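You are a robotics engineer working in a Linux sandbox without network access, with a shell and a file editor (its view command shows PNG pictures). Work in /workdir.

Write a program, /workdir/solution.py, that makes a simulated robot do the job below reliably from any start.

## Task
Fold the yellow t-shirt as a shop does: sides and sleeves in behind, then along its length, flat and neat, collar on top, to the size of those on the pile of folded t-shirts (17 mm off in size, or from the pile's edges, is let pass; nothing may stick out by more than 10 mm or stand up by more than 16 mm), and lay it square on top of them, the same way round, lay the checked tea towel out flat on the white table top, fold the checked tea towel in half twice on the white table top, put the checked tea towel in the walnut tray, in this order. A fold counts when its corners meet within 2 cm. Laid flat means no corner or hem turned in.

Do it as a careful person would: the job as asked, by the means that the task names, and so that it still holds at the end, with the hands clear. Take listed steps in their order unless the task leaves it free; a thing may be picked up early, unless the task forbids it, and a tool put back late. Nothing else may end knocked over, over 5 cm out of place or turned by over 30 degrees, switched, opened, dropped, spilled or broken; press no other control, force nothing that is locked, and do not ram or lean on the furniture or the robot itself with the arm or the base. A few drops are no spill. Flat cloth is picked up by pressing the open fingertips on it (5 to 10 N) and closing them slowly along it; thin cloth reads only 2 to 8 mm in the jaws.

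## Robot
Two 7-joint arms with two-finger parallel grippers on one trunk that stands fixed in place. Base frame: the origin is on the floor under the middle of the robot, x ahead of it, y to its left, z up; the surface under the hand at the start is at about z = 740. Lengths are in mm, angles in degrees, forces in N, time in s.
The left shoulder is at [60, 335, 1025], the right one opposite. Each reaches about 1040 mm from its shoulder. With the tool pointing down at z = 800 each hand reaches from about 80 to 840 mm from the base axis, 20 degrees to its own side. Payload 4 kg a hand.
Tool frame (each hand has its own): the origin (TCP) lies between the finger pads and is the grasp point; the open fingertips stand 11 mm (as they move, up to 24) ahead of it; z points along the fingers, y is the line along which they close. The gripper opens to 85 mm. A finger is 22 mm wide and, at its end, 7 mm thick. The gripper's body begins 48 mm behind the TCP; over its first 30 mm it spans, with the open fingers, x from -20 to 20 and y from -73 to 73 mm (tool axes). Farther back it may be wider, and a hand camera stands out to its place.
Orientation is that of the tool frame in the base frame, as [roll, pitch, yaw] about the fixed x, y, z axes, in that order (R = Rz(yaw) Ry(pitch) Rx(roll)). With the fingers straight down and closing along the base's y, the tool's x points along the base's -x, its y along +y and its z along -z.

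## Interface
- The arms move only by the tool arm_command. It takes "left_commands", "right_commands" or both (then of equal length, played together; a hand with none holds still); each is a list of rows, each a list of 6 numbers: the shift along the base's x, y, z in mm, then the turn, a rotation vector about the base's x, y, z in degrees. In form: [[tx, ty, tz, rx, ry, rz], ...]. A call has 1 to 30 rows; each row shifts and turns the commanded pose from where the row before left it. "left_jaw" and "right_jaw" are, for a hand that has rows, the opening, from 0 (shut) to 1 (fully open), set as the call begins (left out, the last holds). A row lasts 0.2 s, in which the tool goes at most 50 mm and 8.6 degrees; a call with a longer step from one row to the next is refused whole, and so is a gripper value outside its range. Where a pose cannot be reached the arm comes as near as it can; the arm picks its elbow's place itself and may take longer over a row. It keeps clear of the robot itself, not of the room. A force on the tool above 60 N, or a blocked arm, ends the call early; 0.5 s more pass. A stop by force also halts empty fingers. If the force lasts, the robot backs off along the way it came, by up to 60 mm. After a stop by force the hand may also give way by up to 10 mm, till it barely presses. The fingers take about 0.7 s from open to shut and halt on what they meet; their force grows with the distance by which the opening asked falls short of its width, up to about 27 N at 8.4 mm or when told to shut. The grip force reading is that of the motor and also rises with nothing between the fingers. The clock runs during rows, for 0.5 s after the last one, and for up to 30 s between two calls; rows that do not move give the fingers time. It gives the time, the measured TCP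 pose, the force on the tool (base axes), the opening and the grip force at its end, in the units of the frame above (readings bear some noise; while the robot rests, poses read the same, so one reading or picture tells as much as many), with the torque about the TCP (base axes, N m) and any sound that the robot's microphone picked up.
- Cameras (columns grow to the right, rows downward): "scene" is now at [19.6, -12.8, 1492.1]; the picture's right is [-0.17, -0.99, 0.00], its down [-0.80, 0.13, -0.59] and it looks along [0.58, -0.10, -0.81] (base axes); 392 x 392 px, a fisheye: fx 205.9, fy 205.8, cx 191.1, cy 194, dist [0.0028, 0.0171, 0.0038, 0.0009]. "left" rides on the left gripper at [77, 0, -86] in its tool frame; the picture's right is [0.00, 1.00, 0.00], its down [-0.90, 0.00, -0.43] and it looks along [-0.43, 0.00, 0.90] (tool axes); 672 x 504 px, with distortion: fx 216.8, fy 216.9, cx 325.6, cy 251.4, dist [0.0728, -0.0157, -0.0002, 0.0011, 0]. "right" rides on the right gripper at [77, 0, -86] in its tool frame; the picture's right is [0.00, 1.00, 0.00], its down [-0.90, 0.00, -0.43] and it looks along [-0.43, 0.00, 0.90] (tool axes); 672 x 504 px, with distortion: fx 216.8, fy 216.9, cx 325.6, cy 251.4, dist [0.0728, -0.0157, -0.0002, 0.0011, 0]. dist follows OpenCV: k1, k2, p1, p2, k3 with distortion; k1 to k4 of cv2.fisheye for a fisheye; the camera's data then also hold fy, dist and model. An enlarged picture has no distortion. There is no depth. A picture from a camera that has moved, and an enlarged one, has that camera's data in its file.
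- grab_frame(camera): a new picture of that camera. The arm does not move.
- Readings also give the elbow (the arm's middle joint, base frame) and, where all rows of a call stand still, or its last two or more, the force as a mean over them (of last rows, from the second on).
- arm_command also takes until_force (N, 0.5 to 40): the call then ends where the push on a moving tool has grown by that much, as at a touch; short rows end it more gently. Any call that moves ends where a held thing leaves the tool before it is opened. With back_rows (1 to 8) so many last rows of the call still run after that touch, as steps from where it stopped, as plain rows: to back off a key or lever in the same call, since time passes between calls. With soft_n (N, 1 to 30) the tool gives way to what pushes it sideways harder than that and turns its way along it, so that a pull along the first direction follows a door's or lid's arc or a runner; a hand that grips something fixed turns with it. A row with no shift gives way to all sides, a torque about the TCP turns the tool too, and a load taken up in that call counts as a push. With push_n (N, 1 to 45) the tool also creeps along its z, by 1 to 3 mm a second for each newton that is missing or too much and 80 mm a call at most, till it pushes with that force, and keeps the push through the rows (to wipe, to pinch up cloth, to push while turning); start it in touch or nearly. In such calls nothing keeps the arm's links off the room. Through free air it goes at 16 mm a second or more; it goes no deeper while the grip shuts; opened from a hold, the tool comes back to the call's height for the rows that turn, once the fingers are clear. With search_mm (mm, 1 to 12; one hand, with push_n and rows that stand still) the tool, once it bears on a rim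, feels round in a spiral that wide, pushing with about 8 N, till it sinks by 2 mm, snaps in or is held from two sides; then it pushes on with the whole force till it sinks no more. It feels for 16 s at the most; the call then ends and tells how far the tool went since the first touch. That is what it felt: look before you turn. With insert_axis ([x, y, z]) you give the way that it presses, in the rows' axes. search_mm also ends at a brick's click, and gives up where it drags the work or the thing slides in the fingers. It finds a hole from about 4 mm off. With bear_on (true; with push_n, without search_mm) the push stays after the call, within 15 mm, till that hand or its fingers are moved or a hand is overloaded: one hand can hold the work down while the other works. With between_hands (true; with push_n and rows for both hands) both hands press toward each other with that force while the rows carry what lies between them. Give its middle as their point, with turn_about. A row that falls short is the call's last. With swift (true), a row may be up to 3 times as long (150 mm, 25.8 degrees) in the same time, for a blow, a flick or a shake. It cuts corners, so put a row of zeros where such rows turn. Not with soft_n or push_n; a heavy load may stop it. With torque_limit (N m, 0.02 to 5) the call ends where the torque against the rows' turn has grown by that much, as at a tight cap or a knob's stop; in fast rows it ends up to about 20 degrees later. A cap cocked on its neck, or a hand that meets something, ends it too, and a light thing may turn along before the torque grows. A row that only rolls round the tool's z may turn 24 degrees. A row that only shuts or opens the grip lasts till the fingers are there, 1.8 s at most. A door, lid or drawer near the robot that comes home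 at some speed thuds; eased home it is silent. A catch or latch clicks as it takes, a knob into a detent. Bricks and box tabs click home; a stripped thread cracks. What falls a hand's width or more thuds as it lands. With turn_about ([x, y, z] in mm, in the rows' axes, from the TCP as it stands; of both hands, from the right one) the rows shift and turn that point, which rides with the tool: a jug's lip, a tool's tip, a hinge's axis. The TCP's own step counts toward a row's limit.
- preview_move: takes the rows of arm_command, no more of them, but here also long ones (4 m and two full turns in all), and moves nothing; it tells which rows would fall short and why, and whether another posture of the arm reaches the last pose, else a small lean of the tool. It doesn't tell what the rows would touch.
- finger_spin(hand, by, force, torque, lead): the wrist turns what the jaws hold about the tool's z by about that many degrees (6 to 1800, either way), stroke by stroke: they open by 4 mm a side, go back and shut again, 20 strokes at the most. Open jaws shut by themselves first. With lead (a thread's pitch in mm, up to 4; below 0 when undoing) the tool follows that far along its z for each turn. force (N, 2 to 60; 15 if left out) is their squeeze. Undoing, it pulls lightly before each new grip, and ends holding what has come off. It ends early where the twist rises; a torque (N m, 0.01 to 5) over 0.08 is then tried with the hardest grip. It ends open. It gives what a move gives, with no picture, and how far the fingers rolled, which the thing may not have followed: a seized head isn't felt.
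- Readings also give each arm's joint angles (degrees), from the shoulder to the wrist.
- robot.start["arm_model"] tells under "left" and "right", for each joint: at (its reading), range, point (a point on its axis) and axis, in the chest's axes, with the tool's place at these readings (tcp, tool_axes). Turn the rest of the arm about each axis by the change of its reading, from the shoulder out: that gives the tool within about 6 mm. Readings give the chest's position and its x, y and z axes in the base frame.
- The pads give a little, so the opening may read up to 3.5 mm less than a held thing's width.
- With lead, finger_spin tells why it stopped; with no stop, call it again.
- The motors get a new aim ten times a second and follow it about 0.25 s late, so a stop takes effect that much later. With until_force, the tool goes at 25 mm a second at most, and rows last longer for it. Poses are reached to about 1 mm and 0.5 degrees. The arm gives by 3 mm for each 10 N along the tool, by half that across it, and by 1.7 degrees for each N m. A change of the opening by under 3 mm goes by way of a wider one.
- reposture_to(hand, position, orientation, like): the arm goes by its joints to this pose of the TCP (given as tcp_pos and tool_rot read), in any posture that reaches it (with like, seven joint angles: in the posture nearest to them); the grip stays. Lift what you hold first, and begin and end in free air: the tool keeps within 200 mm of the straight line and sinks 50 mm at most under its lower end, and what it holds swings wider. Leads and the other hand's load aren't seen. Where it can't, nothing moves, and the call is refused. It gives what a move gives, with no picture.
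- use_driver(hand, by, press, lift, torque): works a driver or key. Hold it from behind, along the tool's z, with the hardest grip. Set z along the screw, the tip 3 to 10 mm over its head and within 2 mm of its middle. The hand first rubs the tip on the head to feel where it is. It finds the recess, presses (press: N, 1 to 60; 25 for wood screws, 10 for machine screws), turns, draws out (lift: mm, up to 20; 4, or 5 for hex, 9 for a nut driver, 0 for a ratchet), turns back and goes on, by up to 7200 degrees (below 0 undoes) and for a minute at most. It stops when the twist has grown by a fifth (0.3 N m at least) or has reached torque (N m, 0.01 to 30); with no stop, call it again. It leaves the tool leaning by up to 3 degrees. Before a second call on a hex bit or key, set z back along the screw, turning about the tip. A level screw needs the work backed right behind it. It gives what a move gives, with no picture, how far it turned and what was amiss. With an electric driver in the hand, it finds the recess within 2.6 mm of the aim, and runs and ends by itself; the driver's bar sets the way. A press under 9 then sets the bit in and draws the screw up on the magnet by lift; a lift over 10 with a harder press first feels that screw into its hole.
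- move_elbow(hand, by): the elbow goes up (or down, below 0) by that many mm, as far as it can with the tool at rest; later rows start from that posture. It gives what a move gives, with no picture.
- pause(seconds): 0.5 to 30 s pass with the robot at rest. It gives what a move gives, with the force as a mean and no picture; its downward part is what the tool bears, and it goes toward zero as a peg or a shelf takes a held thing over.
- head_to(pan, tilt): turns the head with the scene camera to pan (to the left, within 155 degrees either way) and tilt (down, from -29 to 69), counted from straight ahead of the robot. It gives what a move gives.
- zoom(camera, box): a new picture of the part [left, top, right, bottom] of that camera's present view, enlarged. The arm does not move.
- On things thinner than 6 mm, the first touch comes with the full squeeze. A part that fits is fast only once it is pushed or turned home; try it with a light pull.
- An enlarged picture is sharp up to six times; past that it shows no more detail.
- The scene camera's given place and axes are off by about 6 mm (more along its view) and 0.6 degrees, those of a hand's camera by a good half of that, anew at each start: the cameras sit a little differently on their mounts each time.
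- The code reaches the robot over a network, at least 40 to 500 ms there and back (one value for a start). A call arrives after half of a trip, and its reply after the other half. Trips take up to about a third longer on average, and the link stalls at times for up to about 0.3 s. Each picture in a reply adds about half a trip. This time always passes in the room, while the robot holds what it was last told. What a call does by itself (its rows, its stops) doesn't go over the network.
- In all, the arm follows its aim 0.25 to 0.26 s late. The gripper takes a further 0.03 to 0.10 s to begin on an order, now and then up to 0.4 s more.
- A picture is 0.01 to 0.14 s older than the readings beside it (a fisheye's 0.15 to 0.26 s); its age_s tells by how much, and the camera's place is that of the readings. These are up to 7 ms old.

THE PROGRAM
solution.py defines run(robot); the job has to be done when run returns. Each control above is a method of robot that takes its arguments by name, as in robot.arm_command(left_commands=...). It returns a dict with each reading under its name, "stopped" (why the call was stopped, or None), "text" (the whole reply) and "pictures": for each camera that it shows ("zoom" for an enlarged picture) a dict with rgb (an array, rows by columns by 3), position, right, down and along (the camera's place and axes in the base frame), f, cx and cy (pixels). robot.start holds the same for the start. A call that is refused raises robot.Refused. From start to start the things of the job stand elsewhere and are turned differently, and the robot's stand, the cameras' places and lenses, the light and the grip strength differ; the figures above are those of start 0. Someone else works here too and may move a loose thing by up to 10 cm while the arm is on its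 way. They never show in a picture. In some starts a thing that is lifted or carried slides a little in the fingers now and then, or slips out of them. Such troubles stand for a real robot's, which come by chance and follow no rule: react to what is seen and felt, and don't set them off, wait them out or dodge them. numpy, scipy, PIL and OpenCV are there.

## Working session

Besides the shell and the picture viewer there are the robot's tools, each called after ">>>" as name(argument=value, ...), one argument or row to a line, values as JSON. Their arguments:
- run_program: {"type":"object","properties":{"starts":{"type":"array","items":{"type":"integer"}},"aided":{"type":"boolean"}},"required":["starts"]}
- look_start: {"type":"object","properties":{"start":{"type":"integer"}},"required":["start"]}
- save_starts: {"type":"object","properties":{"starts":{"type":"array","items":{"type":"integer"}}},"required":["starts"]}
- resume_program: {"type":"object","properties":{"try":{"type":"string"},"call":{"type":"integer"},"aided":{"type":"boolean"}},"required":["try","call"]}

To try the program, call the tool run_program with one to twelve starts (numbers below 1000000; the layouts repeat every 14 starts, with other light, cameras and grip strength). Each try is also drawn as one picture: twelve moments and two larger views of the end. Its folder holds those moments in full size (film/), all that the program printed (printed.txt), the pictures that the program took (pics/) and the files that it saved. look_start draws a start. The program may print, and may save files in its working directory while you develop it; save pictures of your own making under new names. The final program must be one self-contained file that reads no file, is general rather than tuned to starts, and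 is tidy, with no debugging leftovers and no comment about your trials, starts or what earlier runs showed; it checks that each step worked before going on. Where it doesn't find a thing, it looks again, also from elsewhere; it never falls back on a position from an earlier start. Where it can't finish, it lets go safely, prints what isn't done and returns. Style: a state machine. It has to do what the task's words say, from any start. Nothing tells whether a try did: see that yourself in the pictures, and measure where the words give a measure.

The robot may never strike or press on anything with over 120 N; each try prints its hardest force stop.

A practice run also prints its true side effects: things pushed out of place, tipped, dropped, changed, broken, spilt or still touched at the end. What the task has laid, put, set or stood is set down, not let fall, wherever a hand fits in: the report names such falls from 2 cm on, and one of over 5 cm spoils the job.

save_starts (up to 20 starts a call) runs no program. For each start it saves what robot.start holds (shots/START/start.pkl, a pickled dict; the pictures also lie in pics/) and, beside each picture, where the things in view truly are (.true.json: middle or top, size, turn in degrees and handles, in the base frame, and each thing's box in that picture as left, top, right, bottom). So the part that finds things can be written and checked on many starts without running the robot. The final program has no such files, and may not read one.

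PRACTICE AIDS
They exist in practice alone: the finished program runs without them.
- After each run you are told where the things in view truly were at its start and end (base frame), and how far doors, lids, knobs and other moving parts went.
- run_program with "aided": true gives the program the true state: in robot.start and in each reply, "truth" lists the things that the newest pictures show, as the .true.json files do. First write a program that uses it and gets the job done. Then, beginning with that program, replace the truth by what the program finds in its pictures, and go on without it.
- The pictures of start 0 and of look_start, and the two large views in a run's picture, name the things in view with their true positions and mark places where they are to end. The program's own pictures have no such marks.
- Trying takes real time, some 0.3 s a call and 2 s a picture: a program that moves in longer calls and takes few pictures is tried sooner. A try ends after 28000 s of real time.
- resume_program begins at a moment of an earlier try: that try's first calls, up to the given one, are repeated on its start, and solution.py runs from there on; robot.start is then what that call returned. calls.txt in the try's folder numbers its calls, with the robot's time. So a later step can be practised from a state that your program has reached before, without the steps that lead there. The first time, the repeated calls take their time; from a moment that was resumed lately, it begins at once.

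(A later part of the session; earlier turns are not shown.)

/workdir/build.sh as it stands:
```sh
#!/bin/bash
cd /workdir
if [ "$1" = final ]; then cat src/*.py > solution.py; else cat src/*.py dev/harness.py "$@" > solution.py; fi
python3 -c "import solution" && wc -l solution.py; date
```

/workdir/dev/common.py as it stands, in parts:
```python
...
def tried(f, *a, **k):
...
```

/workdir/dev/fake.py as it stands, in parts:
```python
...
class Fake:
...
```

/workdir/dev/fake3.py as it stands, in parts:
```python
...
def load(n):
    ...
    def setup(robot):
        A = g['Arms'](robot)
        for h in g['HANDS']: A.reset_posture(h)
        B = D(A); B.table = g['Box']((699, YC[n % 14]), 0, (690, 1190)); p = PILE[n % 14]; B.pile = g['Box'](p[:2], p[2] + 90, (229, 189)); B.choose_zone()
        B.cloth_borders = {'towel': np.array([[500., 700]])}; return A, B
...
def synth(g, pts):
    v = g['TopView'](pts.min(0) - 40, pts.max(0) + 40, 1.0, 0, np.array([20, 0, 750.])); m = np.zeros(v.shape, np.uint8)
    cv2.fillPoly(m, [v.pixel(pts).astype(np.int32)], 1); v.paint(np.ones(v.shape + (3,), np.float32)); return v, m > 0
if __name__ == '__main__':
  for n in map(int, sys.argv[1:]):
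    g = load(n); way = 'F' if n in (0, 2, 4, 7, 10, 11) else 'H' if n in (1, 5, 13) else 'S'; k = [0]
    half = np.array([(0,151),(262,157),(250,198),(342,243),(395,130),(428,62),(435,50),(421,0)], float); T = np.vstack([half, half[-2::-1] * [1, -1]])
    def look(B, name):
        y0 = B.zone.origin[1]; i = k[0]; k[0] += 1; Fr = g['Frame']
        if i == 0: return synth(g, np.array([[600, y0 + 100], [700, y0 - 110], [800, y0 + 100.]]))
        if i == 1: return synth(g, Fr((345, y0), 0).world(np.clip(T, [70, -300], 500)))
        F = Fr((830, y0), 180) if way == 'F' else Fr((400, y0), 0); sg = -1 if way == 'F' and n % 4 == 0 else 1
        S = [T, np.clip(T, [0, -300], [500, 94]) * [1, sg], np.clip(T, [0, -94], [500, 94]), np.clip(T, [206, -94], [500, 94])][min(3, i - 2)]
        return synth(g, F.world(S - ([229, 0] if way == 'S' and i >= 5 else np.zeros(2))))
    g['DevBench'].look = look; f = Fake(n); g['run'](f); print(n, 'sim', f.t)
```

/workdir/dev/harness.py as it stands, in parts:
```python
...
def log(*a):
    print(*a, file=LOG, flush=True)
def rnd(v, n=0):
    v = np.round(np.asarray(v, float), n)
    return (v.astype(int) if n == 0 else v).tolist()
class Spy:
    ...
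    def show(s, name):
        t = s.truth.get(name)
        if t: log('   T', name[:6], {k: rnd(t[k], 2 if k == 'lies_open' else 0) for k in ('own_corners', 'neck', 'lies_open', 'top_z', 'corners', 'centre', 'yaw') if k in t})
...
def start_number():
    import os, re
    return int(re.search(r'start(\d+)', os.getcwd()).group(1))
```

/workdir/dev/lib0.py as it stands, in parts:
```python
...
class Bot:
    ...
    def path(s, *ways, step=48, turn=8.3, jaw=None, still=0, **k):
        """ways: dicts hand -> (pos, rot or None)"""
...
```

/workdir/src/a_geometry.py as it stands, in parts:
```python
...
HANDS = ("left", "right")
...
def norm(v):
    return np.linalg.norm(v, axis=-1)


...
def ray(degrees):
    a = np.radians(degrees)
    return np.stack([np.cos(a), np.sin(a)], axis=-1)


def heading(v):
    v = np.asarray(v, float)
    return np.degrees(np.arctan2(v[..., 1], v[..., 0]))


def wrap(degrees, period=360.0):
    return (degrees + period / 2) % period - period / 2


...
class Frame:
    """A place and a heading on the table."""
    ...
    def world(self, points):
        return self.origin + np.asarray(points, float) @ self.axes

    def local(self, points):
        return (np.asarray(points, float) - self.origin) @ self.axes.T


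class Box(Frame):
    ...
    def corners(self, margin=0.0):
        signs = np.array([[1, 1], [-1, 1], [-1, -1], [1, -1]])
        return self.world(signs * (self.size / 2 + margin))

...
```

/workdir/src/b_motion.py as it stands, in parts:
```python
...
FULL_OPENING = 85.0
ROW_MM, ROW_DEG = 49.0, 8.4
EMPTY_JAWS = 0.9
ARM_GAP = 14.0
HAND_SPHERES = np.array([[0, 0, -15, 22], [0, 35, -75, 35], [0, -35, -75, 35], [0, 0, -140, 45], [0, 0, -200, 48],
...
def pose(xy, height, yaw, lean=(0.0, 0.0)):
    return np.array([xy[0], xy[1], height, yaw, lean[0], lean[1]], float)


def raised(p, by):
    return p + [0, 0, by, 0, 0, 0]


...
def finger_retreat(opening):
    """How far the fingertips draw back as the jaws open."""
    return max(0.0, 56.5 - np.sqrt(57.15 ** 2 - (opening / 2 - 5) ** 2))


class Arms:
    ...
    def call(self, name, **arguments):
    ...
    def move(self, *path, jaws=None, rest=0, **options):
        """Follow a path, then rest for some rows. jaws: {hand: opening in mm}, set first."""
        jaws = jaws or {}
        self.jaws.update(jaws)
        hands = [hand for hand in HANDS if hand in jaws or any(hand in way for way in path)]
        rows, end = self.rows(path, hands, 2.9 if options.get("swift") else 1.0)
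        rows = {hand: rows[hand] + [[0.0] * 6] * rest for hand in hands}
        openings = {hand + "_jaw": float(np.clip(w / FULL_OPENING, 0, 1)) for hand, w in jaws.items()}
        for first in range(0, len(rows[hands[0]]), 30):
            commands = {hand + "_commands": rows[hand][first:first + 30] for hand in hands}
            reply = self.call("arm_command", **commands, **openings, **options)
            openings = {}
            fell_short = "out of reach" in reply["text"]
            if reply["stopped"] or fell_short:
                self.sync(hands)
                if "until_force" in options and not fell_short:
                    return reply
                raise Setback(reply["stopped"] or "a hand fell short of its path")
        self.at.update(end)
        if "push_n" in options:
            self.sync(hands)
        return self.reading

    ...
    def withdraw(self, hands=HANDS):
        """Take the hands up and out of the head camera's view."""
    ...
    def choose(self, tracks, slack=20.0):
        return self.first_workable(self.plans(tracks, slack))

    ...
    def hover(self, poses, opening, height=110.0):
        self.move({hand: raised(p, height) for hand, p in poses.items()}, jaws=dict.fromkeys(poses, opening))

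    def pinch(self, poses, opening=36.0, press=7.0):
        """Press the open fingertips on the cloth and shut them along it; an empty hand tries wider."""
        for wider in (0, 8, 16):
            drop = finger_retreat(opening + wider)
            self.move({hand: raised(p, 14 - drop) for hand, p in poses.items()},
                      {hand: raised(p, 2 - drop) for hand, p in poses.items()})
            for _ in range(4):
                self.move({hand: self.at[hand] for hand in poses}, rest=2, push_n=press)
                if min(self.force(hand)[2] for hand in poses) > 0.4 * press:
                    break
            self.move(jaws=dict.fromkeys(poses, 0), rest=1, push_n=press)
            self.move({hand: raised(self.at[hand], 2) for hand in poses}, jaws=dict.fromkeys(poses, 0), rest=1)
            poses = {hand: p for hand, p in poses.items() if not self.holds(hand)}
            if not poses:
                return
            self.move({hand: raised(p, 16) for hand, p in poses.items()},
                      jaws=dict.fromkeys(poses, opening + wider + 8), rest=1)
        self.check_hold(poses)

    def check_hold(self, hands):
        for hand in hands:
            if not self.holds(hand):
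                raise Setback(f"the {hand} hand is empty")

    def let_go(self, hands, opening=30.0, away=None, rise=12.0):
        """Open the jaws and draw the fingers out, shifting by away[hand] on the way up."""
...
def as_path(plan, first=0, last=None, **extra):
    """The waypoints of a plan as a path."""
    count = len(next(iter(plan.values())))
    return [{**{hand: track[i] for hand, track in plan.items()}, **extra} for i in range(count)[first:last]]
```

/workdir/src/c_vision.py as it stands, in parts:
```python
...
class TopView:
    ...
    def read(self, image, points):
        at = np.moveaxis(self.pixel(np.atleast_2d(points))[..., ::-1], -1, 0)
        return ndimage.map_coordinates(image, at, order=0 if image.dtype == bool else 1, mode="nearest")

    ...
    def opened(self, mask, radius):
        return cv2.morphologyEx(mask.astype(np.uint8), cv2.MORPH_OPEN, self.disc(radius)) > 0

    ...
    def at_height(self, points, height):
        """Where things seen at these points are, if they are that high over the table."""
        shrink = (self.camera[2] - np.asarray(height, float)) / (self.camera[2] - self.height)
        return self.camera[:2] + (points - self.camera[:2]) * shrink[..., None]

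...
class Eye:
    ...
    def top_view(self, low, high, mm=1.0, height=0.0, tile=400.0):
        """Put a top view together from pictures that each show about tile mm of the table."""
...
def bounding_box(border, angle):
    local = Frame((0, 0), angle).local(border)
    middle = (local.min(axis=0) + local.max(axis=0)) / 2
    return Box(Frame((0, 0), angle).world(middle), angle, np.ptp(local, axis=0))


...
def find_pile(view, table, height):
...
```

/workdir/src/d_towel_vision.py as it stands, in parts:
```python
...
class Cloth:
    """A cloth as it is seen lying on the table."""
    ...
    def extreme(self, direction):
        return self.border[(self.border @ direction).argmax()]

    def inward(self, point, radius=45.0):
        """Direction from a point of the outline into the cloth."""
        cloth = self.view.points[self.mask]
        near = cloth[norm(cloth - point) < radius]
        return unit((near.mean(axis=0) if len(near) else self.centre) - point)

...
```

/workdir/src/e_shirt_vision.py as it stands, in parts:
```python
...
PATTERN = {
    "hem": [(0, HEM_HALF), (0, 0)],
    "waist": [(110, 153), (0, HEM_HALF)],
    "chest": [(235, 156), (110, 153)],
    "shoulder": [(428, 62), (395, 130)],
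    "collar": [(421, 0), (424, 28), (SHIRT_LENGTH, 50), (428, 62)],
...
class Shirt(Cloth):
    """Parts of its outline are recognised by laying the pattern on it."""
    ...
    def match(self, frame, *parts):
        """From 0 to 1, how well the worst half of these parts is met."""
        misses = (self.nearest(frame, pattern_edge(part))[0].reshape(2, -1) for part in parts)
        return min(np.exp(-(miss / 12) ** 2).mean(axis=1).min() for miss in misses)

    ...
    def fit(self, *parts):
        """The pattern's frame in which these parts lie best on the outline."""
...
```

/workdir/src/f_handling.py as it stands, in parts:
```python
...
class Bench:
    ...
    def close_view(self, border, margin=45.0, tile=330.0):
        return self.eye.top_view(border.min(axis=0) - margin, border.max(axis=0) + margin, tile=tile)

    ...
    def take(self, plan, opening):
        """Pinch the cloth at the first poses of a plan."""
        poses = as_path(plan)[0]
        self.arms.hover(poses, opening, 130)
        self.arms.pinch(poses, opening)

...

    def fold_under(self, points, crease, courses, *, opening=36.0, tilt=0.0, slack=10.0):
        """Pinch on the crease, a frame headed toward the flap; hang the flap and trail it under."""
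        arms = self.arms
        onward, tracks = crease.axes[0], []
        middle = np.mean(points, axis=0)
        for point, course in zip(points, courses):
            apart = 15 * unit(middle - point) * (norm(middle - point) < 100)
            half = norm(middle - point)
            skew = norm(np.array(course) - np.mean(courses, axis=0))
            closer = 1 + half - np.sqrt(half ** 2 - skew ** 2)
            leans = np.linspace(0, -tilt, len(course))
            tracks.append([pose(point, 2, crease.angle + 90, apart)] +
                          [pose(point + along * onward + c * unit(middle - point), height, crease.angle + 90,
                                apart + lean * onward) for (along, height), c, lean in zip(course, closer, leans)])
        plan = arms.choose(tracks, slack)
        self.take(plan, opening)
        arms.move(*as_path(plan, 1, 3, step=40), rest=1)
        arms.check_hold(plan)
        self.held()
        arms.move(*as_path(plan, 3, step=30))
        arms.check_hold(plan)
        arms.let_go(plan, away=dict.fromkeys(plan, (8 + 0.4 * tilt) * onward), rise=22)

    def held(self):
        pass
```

View /workdir/viz/m.jpg

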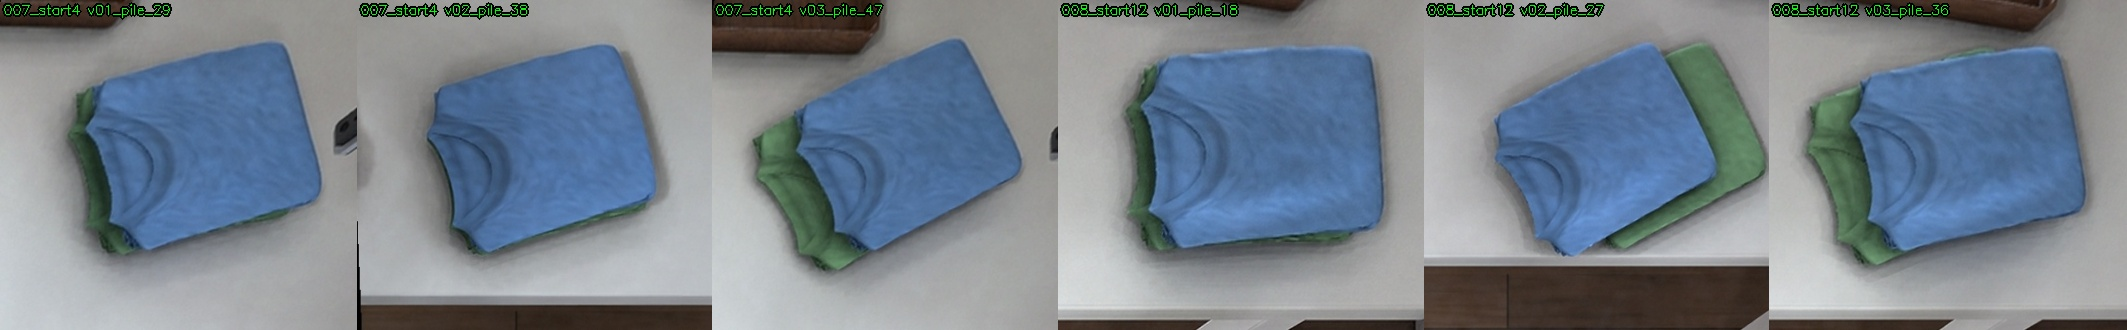

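```bash
cd /workdir
python3 - <<'EOF'
f='src/b_motion.py'; s=open(f).read()
s=s.replace('''                if "until_force" in options and not fell_short:
                    return reply
''','''                if "until_force" in options and not fell_short:
                    return reply
                if path and "left the tool" in reply["text"] and all(self.jaws[hand] for hand in hands):
                    return self.move(path[-1], rest=1, **options)
''')
s=s.replace('''            self.move(jaws=dict.fromkeys(poses, 0), rest=1, push_n=press)
            self.move({hand: raised(self.at[hand], 2) for hand in poses}, jaws=dict.fromkeys(poses, 0), rest=1)
''','''            self.shut(poses, press)
''')
s=s.replace('''    def check_hold(self, hands):''','''    def shut(self, hands, press):
        self.move(jaws=dict.fromkeys(hands, 0), rest=1, push_n=press)
        for _ in range(2):
            weak = [hand for hand in hands if self.reading[hand + "_finger_force"] < FIRM_GRIP]
            for opening in (3.2, 0) if weak else ():
                self.move(jaws=dict.fromkeys(weak, opening), rest=1)

    def check_hold(self, hands):''')
s=s.replace("EMPTY_JAWS = 0.9\n","EMPTY_JAWS, FIRM_GRIP = 0.9, 14.0\n")
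open(f,'w').write(s)
f='src/f_handling.py'; s=open(f).read()
a=s.index('    def fold_under'); b=s.index('    def held')
s=s[:a]+'''    def carry(self, ways, span, *, twist=90.0, opening=40.0, stretch=0.0, settle=3):
        """Pinch the cloth at two points and lead both hands, side by side, through the ways.

        A way is (frame, along, height, lean): the hands' middle lies that far along the frame's heading.
        They rest after the first few ways, let go at the last but one and leave by the last.
        """
        arms = self.arms
        apart = np.interp(span, [140, 260], [15, 0])
        plan = arms.choose([[pose(frame.world([along, sign * (span + stretch * (i > 0)) / 2]), height,
                                  frame.angle + twist, [lean, -sign * apart] @ frame.axes)
                             for i, (frame, along, height, lean) in enumerate(ways)] for sign in (1, -1)], 10)
        self.take(plan, opening)
        arms.move(*as_path(plan, 1, settle, step=40), rest=1)
        arms.check_hold(HANDS)
        self.held()
        arms.move(*as_path(plan, settle, -1, step=30))
        arms.check_hold(HANDS)
        out = {hand: track[-1] - track[-2] for hand, track in plan.items()}
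        arms.let_go(HANDS, away={hand: out[hand][:2] for hand in HANDS}, rise=out["left"][2])

    def push_pile(self, goal):
        """Slide the pile lengthwise with the edges of two upright fingers."""
        arms, pile = self.arms, self.pile
        behind = -np.sign(pile.local(goal.origin)[0])

        def at(frame, gap):
            return pose(frame.world([behind * (pile.size[0] / 2 + 12 + gap), 0]), 4 - finger_retreat(FULL_OPENING),
                        pile.angle + wrap(frame.angle - pile.angle))

        plan = arms.choose([[at(pile, 40), at(pile, 0), at(goal, 0), at(goal, 25)]], 0)
        (hand, track), = plan.items()
        arms.hover({hand: track[0]}, FULL_OPENING, 130)
        arms.move({hand: raised(track[0], 25)}, *as_path(plan, 0, 2, step=12))
        arms.move({hand: track[2], "step": 20})
        arms.move({hand: track[3]})

'''+s[b:]
open(f,'w').write(s)
EOF
cat > dev/e6.py <<'EOF'

def see_pile(B):
    B.arms.withdraw(); v = B.eye.top_view((330, -800), (850, 150), mm=2, tile=950); P = find_pile(v, B.table, 42)
    v = B.close_view(P.corners(), 60, 420); B.pile = find_pile(v, B.table, 42)
    T = B.arms.robot.truth
    log('PILE', rnd(B.pile.origin), rnd(B.pile.angle - 90, 1), [(rnd(T[n]['centre']), rnd(T[n]['yaw'], 1)) for n in ('folded blue t-shirt', 'folded green t-shirt')]); return B.pile
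def heap_grips(sh):
    O = Cloth(sh.view, sh.view.opened(sh.mask, 9)); out = []
    for a in (140, -112):
        p = O.extreme(ray(a)); n = O.inward(p); out.append((p + 18 * n, heading(n)))
    return out
def strip_frame(sh, F):
    loc = F.local(sh.border); lo, hi = loc[:, 0].min(), loc[:, 0].max(); mid = loc[:, 1].mean()
    keep = (loc[:, 0] > lo + 35) & (loc[:, 0] < hi - 45)
    k = [np.polyfit(*loc[keep & (s * (loc[:, 1] - mid) > 0)].T, 1) for s in (1, -1)]
    b = bounding_box(sh.border, F.angle + np.degrees(np.arctan((k[0][0] + k[1][0]) / 2)))
    log('STRIP widths', rnd([np.polyval(k[0] - k[1], x) for x in (lo, hi)]), 'box', rnd(b.size), rnd(b.origin), rnd(b.angle))
    return b
def side_view(B, P):
    A = B.arms; A.move({'left': pose(P.world([250, 0]), 110, P.angle - 180, -62 * P.axes[0])}, jaws={'left': 85}, rest=1)
    B.keep(A.call('zoom', camera='left', box=[230, 140, 420, 290])['pictures']['zoom']['rgb'][:, :, ::-1], 'side')
def exp(robot):
    s = start_number(); A, B = setup(robot); y0 = B.zone.origin[1]; home = B.pile
    # shoulder grip u, side twist, tilt, final
    V = {0: (112, 90, 0, 1), 1: (130, 90, 35, 1), 2: (130, 0, 30, 1), 3: (112, 0, 0, 1), 4: (130, 90, 0, 1), 5: (112, 90, 35, 2), 6: (130, 0, 0, 2), 7: (112, 90, 35, 1),
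         8: (112, 0, 30, 1), 9: (130, 90, 20, 2), 10: (112, 90, 20, 1), 11: (130, 90, 20, 1)}[s % 14]
    log('VARIANT', V)
    tb = B.cloth_borders['towel']; c = (tb.min(0) + tb.max(0)) / 2 - [12, 0]
    if tb[:, 1].min() < max(y0, -20) + 215: tried(B.shift_heap, c, np.array([490, c[1] + y0 + 275 - tb[:, 1].min()]))
    look = lambda: Shirt(*B.look('shirt'))
    sh = look(); g = heap_grips(sh)
    if g[1][0][1] > y0 - 20:
        tried(B.draw, g[1][0], np.array([700, y0 - 100])); sh = look()
    tried(B.lift_and_lay, heap_grips(sh), lambda span: 390, True, 44)
    sh = look(); F = sh.fit('collar', 'shoulder', 'chest'); log('FIT', rnd(F.origin), rnd(F.angle), rnd([sh.match(F, p) for p in PATTERN], 2), sh.print_shows)
    def snap(p, ins, n): return sh.border[norm(sh.border - p).argmin()] + ins * n
    g = [(snap(F.world([405 - (V[0] - 112) / 2, V[0] * k]), 16, -F.axes[0]), F.angle) for k in (1, -1)]
    tried(B.lift_and_lay, g, lambda span: 385, False, 34, near=80)
    sh = look(); F = sh.fit(*PATTERN); log('FIT', rnd(F.origin), rnd(F.angle), rnd([sh.match(F, p) for p in PATTERN], 2), sh.print_shows)
    T = sh.fit('collar', 'shoulder'); neck = T.world([410, 0]); log('NECK', rnd(F.local(neck)))
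    if norm(F.local(neck) - [410, 0]) < 30: F = Frame(F.origin, heading(neck - F.origin))
    tow = F.local([F.world([200, 0])[0], 70])[1]; k0 = 1 if tow > 0 else -1; tw = V[1]
    for n, k in enumerate((k0, -k0)):
        loc = F.local(sh.border); extra = 3 if tw else -2
        if n == 0: us = np.array([88, 94]) * k + extra * k
        else:
            e = np.polyfit(*loc[(loc[:, 0] > 25) & (loc[:, 0] < 385) & (k * loc[:, 1] < 0)].T, 1); us = np.polyval(e, [15, 400]) + (np.array([176, 187]) + extra) * k
            log('EDGE', rnd(np.polyval(e, [15, 400])))
        ends = [loc[abs(loc[:, 1] - u) < 6][:, 0] for u in us]
        pts = np.array([F.world([ends[0].min() + 17, us[0]]), F.world([ends[1].max() - 19, us[1]])])
        C = Frame(pts.mean(0), heading(pts[1] - pts[0]) + 90 * k); t = abs(tow) if n == 0 else 0; e = t + (-12 if tw else 3)
        ways = [(0, 2, 0), (-60, 110, 0), (-165, 172, 0), (-150, 135, 0), (-90, 50, -V[2] / 2), (e - 33, 30, -V[2]), (e, 7, -V[2]), (e + 8 + 0.4 * V[2], 29, -V[2])]
        tried(B.carry, [(C, *w) for w in ways], norm(pts[1] - pts[0]), twist=tw, opening=36, stretch=4 if tw else -2)
        F = Frame(F.origin + t * C.axes[0], F.angle); sh = look()
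    P = strip_frame(sh, F)
    want = np.array([500, sh.border[:, 1].min() - 30 - (home.corners()[:, 1].max() - home.origin[1])])
    d = np.clip(heading(want - home.origin) - home.angle, -11, 11) + home.angle; far = (want[1] - home.origin[1]) / ray(d)[1]
    if far > 25: tried(B.push_pile, Frame(home.origin + ray(d) * far, home.angle))
    pile = see_pile(B); H = 42
    C = Frame(P.world([P.size[0] / 2 - (234 if V[3] == 1 else 38), 0]), P.angle + 180); G = Frame(pile.origin, C.angle + wrap(pile.angle - P.angle))
    back, top = (190, 232) if V[3] == 1 else (230, 410)
    turn = [(Frame(C.world([-back, 0]) * (1 - f) + f * G.world([-185, 0]), C.angle * (1 - f) + f * G.angle), 0, top, 0) for f in (0, 1 / 3, 2 / 3, 1)]
    if V[3] == 1: ways = [(C, 0, 2, 0), (C, -60, 135, 0)] + turn + [(G, -115, H + 160, 0), (G, -50, H + 135, 0), (G, 55, H + 50, -10), (G, 96, H + 12, -15), (G, 108, H + 36, -15)]
    else: ways = [(C, 0, 2, 0), (C, 110, 230, 0)] + [(Frame(C.world([back, 0]) * (1 - f) + f * G.world([-185, 0]), C.angle * (1 - f) + f * G.angle), 0, top, 0) for f in (0, 1 / 3, 2 / 3, 1)] + [(G, -115, H + 350, 0), (G, 20, H + 270, 0), (G, 135, H + 200, 0), (G, 60, H + 150, 0), (G, -25, H + 65, 0), (G, -60, H + 16, 0), (G, -80, H + 36, 0)]
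    tried(B.carry, ways, 136, opening=44, settle=6)
    sh = look(); P = strip_frame(sh, pile); log('ONPILE', rnd(pile.local(sh.view.at_height(sh.border, 52)).min(0)), rnd(pile.local(sh.view.at_height(sh.border, 52)).max(0)))
    B.top(pile.origin, 230); A.withdraw()
    try: side_view(B, pile)
    except Setback as e: log('SETBACK', e)
    A.withdraw()
    if far > 25: tried(B.push_pile, home)
    look(); robot.show('folded blue t-shirt')
EOF
./build.sh dev/common.py dev/e6.py
python3 - <<'EOF'
s=open('/workdir/dev/fake3.py').read()
a=s.index("if __name__")
s=s[:a]+'''if __name__ == '__main__':
  for n in map(int, sys.argv[1:]):
    g = load(n); k = [0]
    half = np.array([(0,151),(262,157),(250,198),(342,243),(395,130),(428,62),(435,50),(421,0)], float); T = np.vstack([half, half[-2::-1] * [1, -1]])
    def look(B, name):
        y0 = B.zone.origin[1]; i = k[0]; k[0] += 1; Fr = g['Frame']
        if i == 0: return synth(g, np.array([[600, y0 + 100], [700, y0 - 110], [800, y0 + 100.]]))
        if i == 1: return synth(g, Fr((860, y0), 180).world(np.clip(T, [70, -300], 500)))
        F = Fr((835, y0 if i == 2 else 70), 180); sg = -1 if y0 < 70 else 1
        S = [T, np.clip(T, [0, -300], [500, 94]) * [1, sg], np.clip(T, [0, -94], [500, 94]), np.clip(T, [206, -94], [500, 94])][min(3, i - 2)]
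        return synth(g, F.world(S))
    pp = g['Bench'].push_pile
    def push(B, goal): pp(B, goal); B.pile = g['Box'](goal.origin, goal.angle, B.pile.size)
    g['DevBench'].push_pile = push; g['see_pile'] = lambda B: B.pile; g['side_view'] = lambda *a: 0
    g['DevBench'].look = look; f = Fake(n); g['run'](f); print(n, 'sim', f.t)
'''
open('/workdir/dev/fake3.py','w').write(s)
EOF
python3 dev/fake3.py 0 1 2 4 5 6 11 | grep -v "plan cost" ;  python3 dev/fake3.py 0 1 2 5
```

```text
1304 solution.py
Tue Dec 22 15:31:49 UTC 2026
VARIANT (112, 90, 0, 1)
0 sim 139.79999999999995
VARIANT (130, 90, 35, 1)
1 sim 140.79999999999995
VARIANT (130, 0, 30, 1)
SETBACK no way to reach that
2 sim 124.69999999999999
VARIANT (130, 90, 0, 1)
4 sim 145.0
VARIANT (112, 90, 35, 2)
5 sim 143.39999999999998
VARIANT (130, 0, 0, 2)
SETBACK no way to reach that
6 sim 133.49999999999997
VARIANT (130, 90, 20, 1)
11 sim 136.79999999999995
VARIANT (112, 90, 0, 1)
  plan cost 42 {'l': [[621, 87, 2, -12, 0, 0], [654, 85, 200, -37, 0, 0]], 'r': [[699, -81, 2, -76, 0, 0], [654, -85, 200, -100, 0, 0]]}
  plan cost 3 {'l': [[471, 112, 2, 0, 0, 0], [654, 104, 200, 0, 0, 0]], 'r': [[471, -110, 2, 0, 0, 0], [654, -104, 200, 0, 0, 0]]}
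  plan cost 65 {'r': [[439, 97, 2, 4, 15, 1], [438, 163, 29, 4, 15, 1]], 'l': [[813, 91, 2, -1, 15, 0], [816, 157, 29, -1, 11, -6]]}
  plan cost 60 {'r': [[813, -16, 2, 12, 20, 4], [815, -12, 29, 12, 18, 8]], 'l': [[439, -27, 2, 2, 0, 0], [437, -23, 29, 2, 0, 0]]}
  plan cost 3 {'r': [[681, -604, -9, -62, 0, 0], [571, -334, -9, -62, 0, 0]]}
  plan cost 52 {'l': [[634, 137, 2, 90, 0, -15], [611, -263, 78, 28, 5, -22]], 'r': [[634, 1, 2, 90, 0, 15], [491, -327, 78, 28, 6, 20]]}
  plan cost 5 {'r': [[422, -53, -9, -62, 0, 0], [532, -323, -9, -62, 0, 0]]}
0 sim 139.79999999999995
VARIANT (130, 90, 35, 1)
  plan cost 42 {'l': [[621, 87, 2, -12, 0, 0], [654, 85, 200, -37, 0, 0]], 'r': [[699, -81, 2, -76, 0, 0], [654, -85, 200, -100, 0, 0]]}
  plan cost 3 {'l': [[480, 130, 2, 0, 0, 0], [654, 121, 200, 0, 0, 0]], 'r': [[480, -128, 2, 0, 0, 0], [654, -121, 200, 0, 0, 0]]}
  plan cost 70 {'r': [[439, 97, 2, -1, 15, 0], [438, 177, 29, -1, 21, -27]], 'l': [[813, 91, 2, -1, 15, 0], [816, 171, 29, -1, 9, -37]]}
  plan cost 70 {'r': [[813, -16, 2, 2, 21, 1], [815, -26, 29, 2, 14, 35]], 'l': [[439, -27, 2, 2, 15, 0], [438, -37, 29, 2, 14, 35]]}
  plan cost 5 {'r': [[490, -578, -9, -86, 0, 0], [511, -326, -9, -86, 0, 0]]}
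  plan cost 64 {'l': [[634, 137, 2, 85, -1, -15], [575, -278, 78, -1, 9, -16]], 'r': [[634, 1, 2, 80, 3, 15], [440, -288, 78, -6, 14, 16]]}
  plan cost 4 {'l': [[488, -9, -9, -86, 0, 0], [467, -261, -9, -86, 1, -2]]}
1 sim 140.79999999999995
VARIANT (130, 0, 30, 1)
  plan cost 56 {'l': [[621, 212, 2, 8, 0, 0], [654, 210, 200, -17, 0, 0]], 'r': [[698, 44, 2, 81, 1, 9], [654, 40, 200, 57, 5, 3]]}
  plan cost 5 {'l': [[479, 254, 2, 0, 0, 0], [654, 247, 200, 0, 0, 0]], 'r': [[480, -5, 2, 0, 0, 0], [654, 3, 200, 0, 3, 1]]}
  plan cost 97 {'l': [[813, 38, 2, -79, 9, -47], [813, -40, 29, -79, 22, -8]], 'r': [[437, 34, 2, 91, 0, 0], [439, -44, 29, 91, 0, 30]]}
SETBACK no way to reach that
  plan cost 4 {'r': [[625, -442, -9, -76, 0, 0], [579, -335, -9, -76, 0, 0]]}
  plan cost 64 {'l': [[634, 137, 2, 90, 0, -15], [634, -277, 78, 14, 12, -22]], 'r': [[634, 1, 2, 80, 3, 15], [502, -310, 78, 4, 11, 18]]}
  plan cost 2 {'l': [[502, -27, -9, -76, 0, 0], [548, -133, -9, -76, 0, 0]]}
2 sim 124.69999999999999
VARIANT (112, 90, 35, 2)
  plan cost 42 {'l': [[621, 102, 2, -12, 0, 0], [654, 100, 200, -37, 0, 0]], 'r': [[699, -66, 2, -75, 0, 0], [654, -70, 200, -100, 0, 0]]}
  plan cost 3 {'l': [[471, 127, 2, 0, 0, 0], [654, 119, 200, 0, 0, 0]], 'r': [[471, -95, 2, 0, 0, 0], [654, -89, 200, 0, 0, 0]]}
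  plan cost 68 {'r': [[439, 113, 2, -1, 15, 0], [439, 177, 29, -1, 21, -27]], 'l': [[813, 106, 2, -1, 14, 0], [816, 171, 29, -1, 9, -37]]}
  plan cost 70 {'r': [[813, -16, 2, 2, 21, 1], [815, -26, 29, 2, 14, 35]], 'l': [[439, -27, 2, 2, 15, 0], [438, -37, 29, 2, 14, 35]]}
  plan cost 5 {'r': [[575, -537, -9, -92, 0, 0], [544, -324, -9, -92, 0, 0]]}
  plan cost 58 {'l': [[438, 137, 2, 85, -3, -30], [620, -95, 78, -7, -11, -18]], 'r': [[438, 1, 2, 90, 0, 15], [484, -90, 78, -2, 15, -1]]}
  plan cost 4 {'r': [[555, -6, -9, 88, 0, 0], [586, -220, -9, 88, 0, 0]]}
5 sim 143.39999999999998
```

```bash
cd /workdir && sed -i 's/for sign in (1, -1)\], 10)/for sign in (1, -1)], 10 if twist else 30)/' src/f_handling.py && sed -i 's/2: (130, 0, 30, 1)/2: (130, 90, 35, 1)/; s/6: (130, 0, 0, 2)/6: (130, 90, 0, 2)/' dev/e6.py && ./build.sh dev/common.py dev/e6.py && python3 dev/fake3.py 2 3 6 7 8 9 10 | grep -v "plan cost"
```

```text
1304 solution.py
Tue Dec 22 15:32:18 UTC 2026
VARIANT (130, 90, 35, 1)
2 sim 137.99999999999997
VARIANT (112, 0, 0, 1)
3 sim 143.99999999999994
VARIANT (130, 90, 0, 2)
6 sim 146.99999999999994
VARIANT (112, 90, 35, 1)
7 sim 137.79999999999995
VARIANT (112, 0, 30, 1)
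8 sim 145.19999999999996
VARIANT (130, 90, 20, 2)
9 sim 141.59999999999997
VARIANT (112, 90, 20, 1)
10 sim 143.2
```

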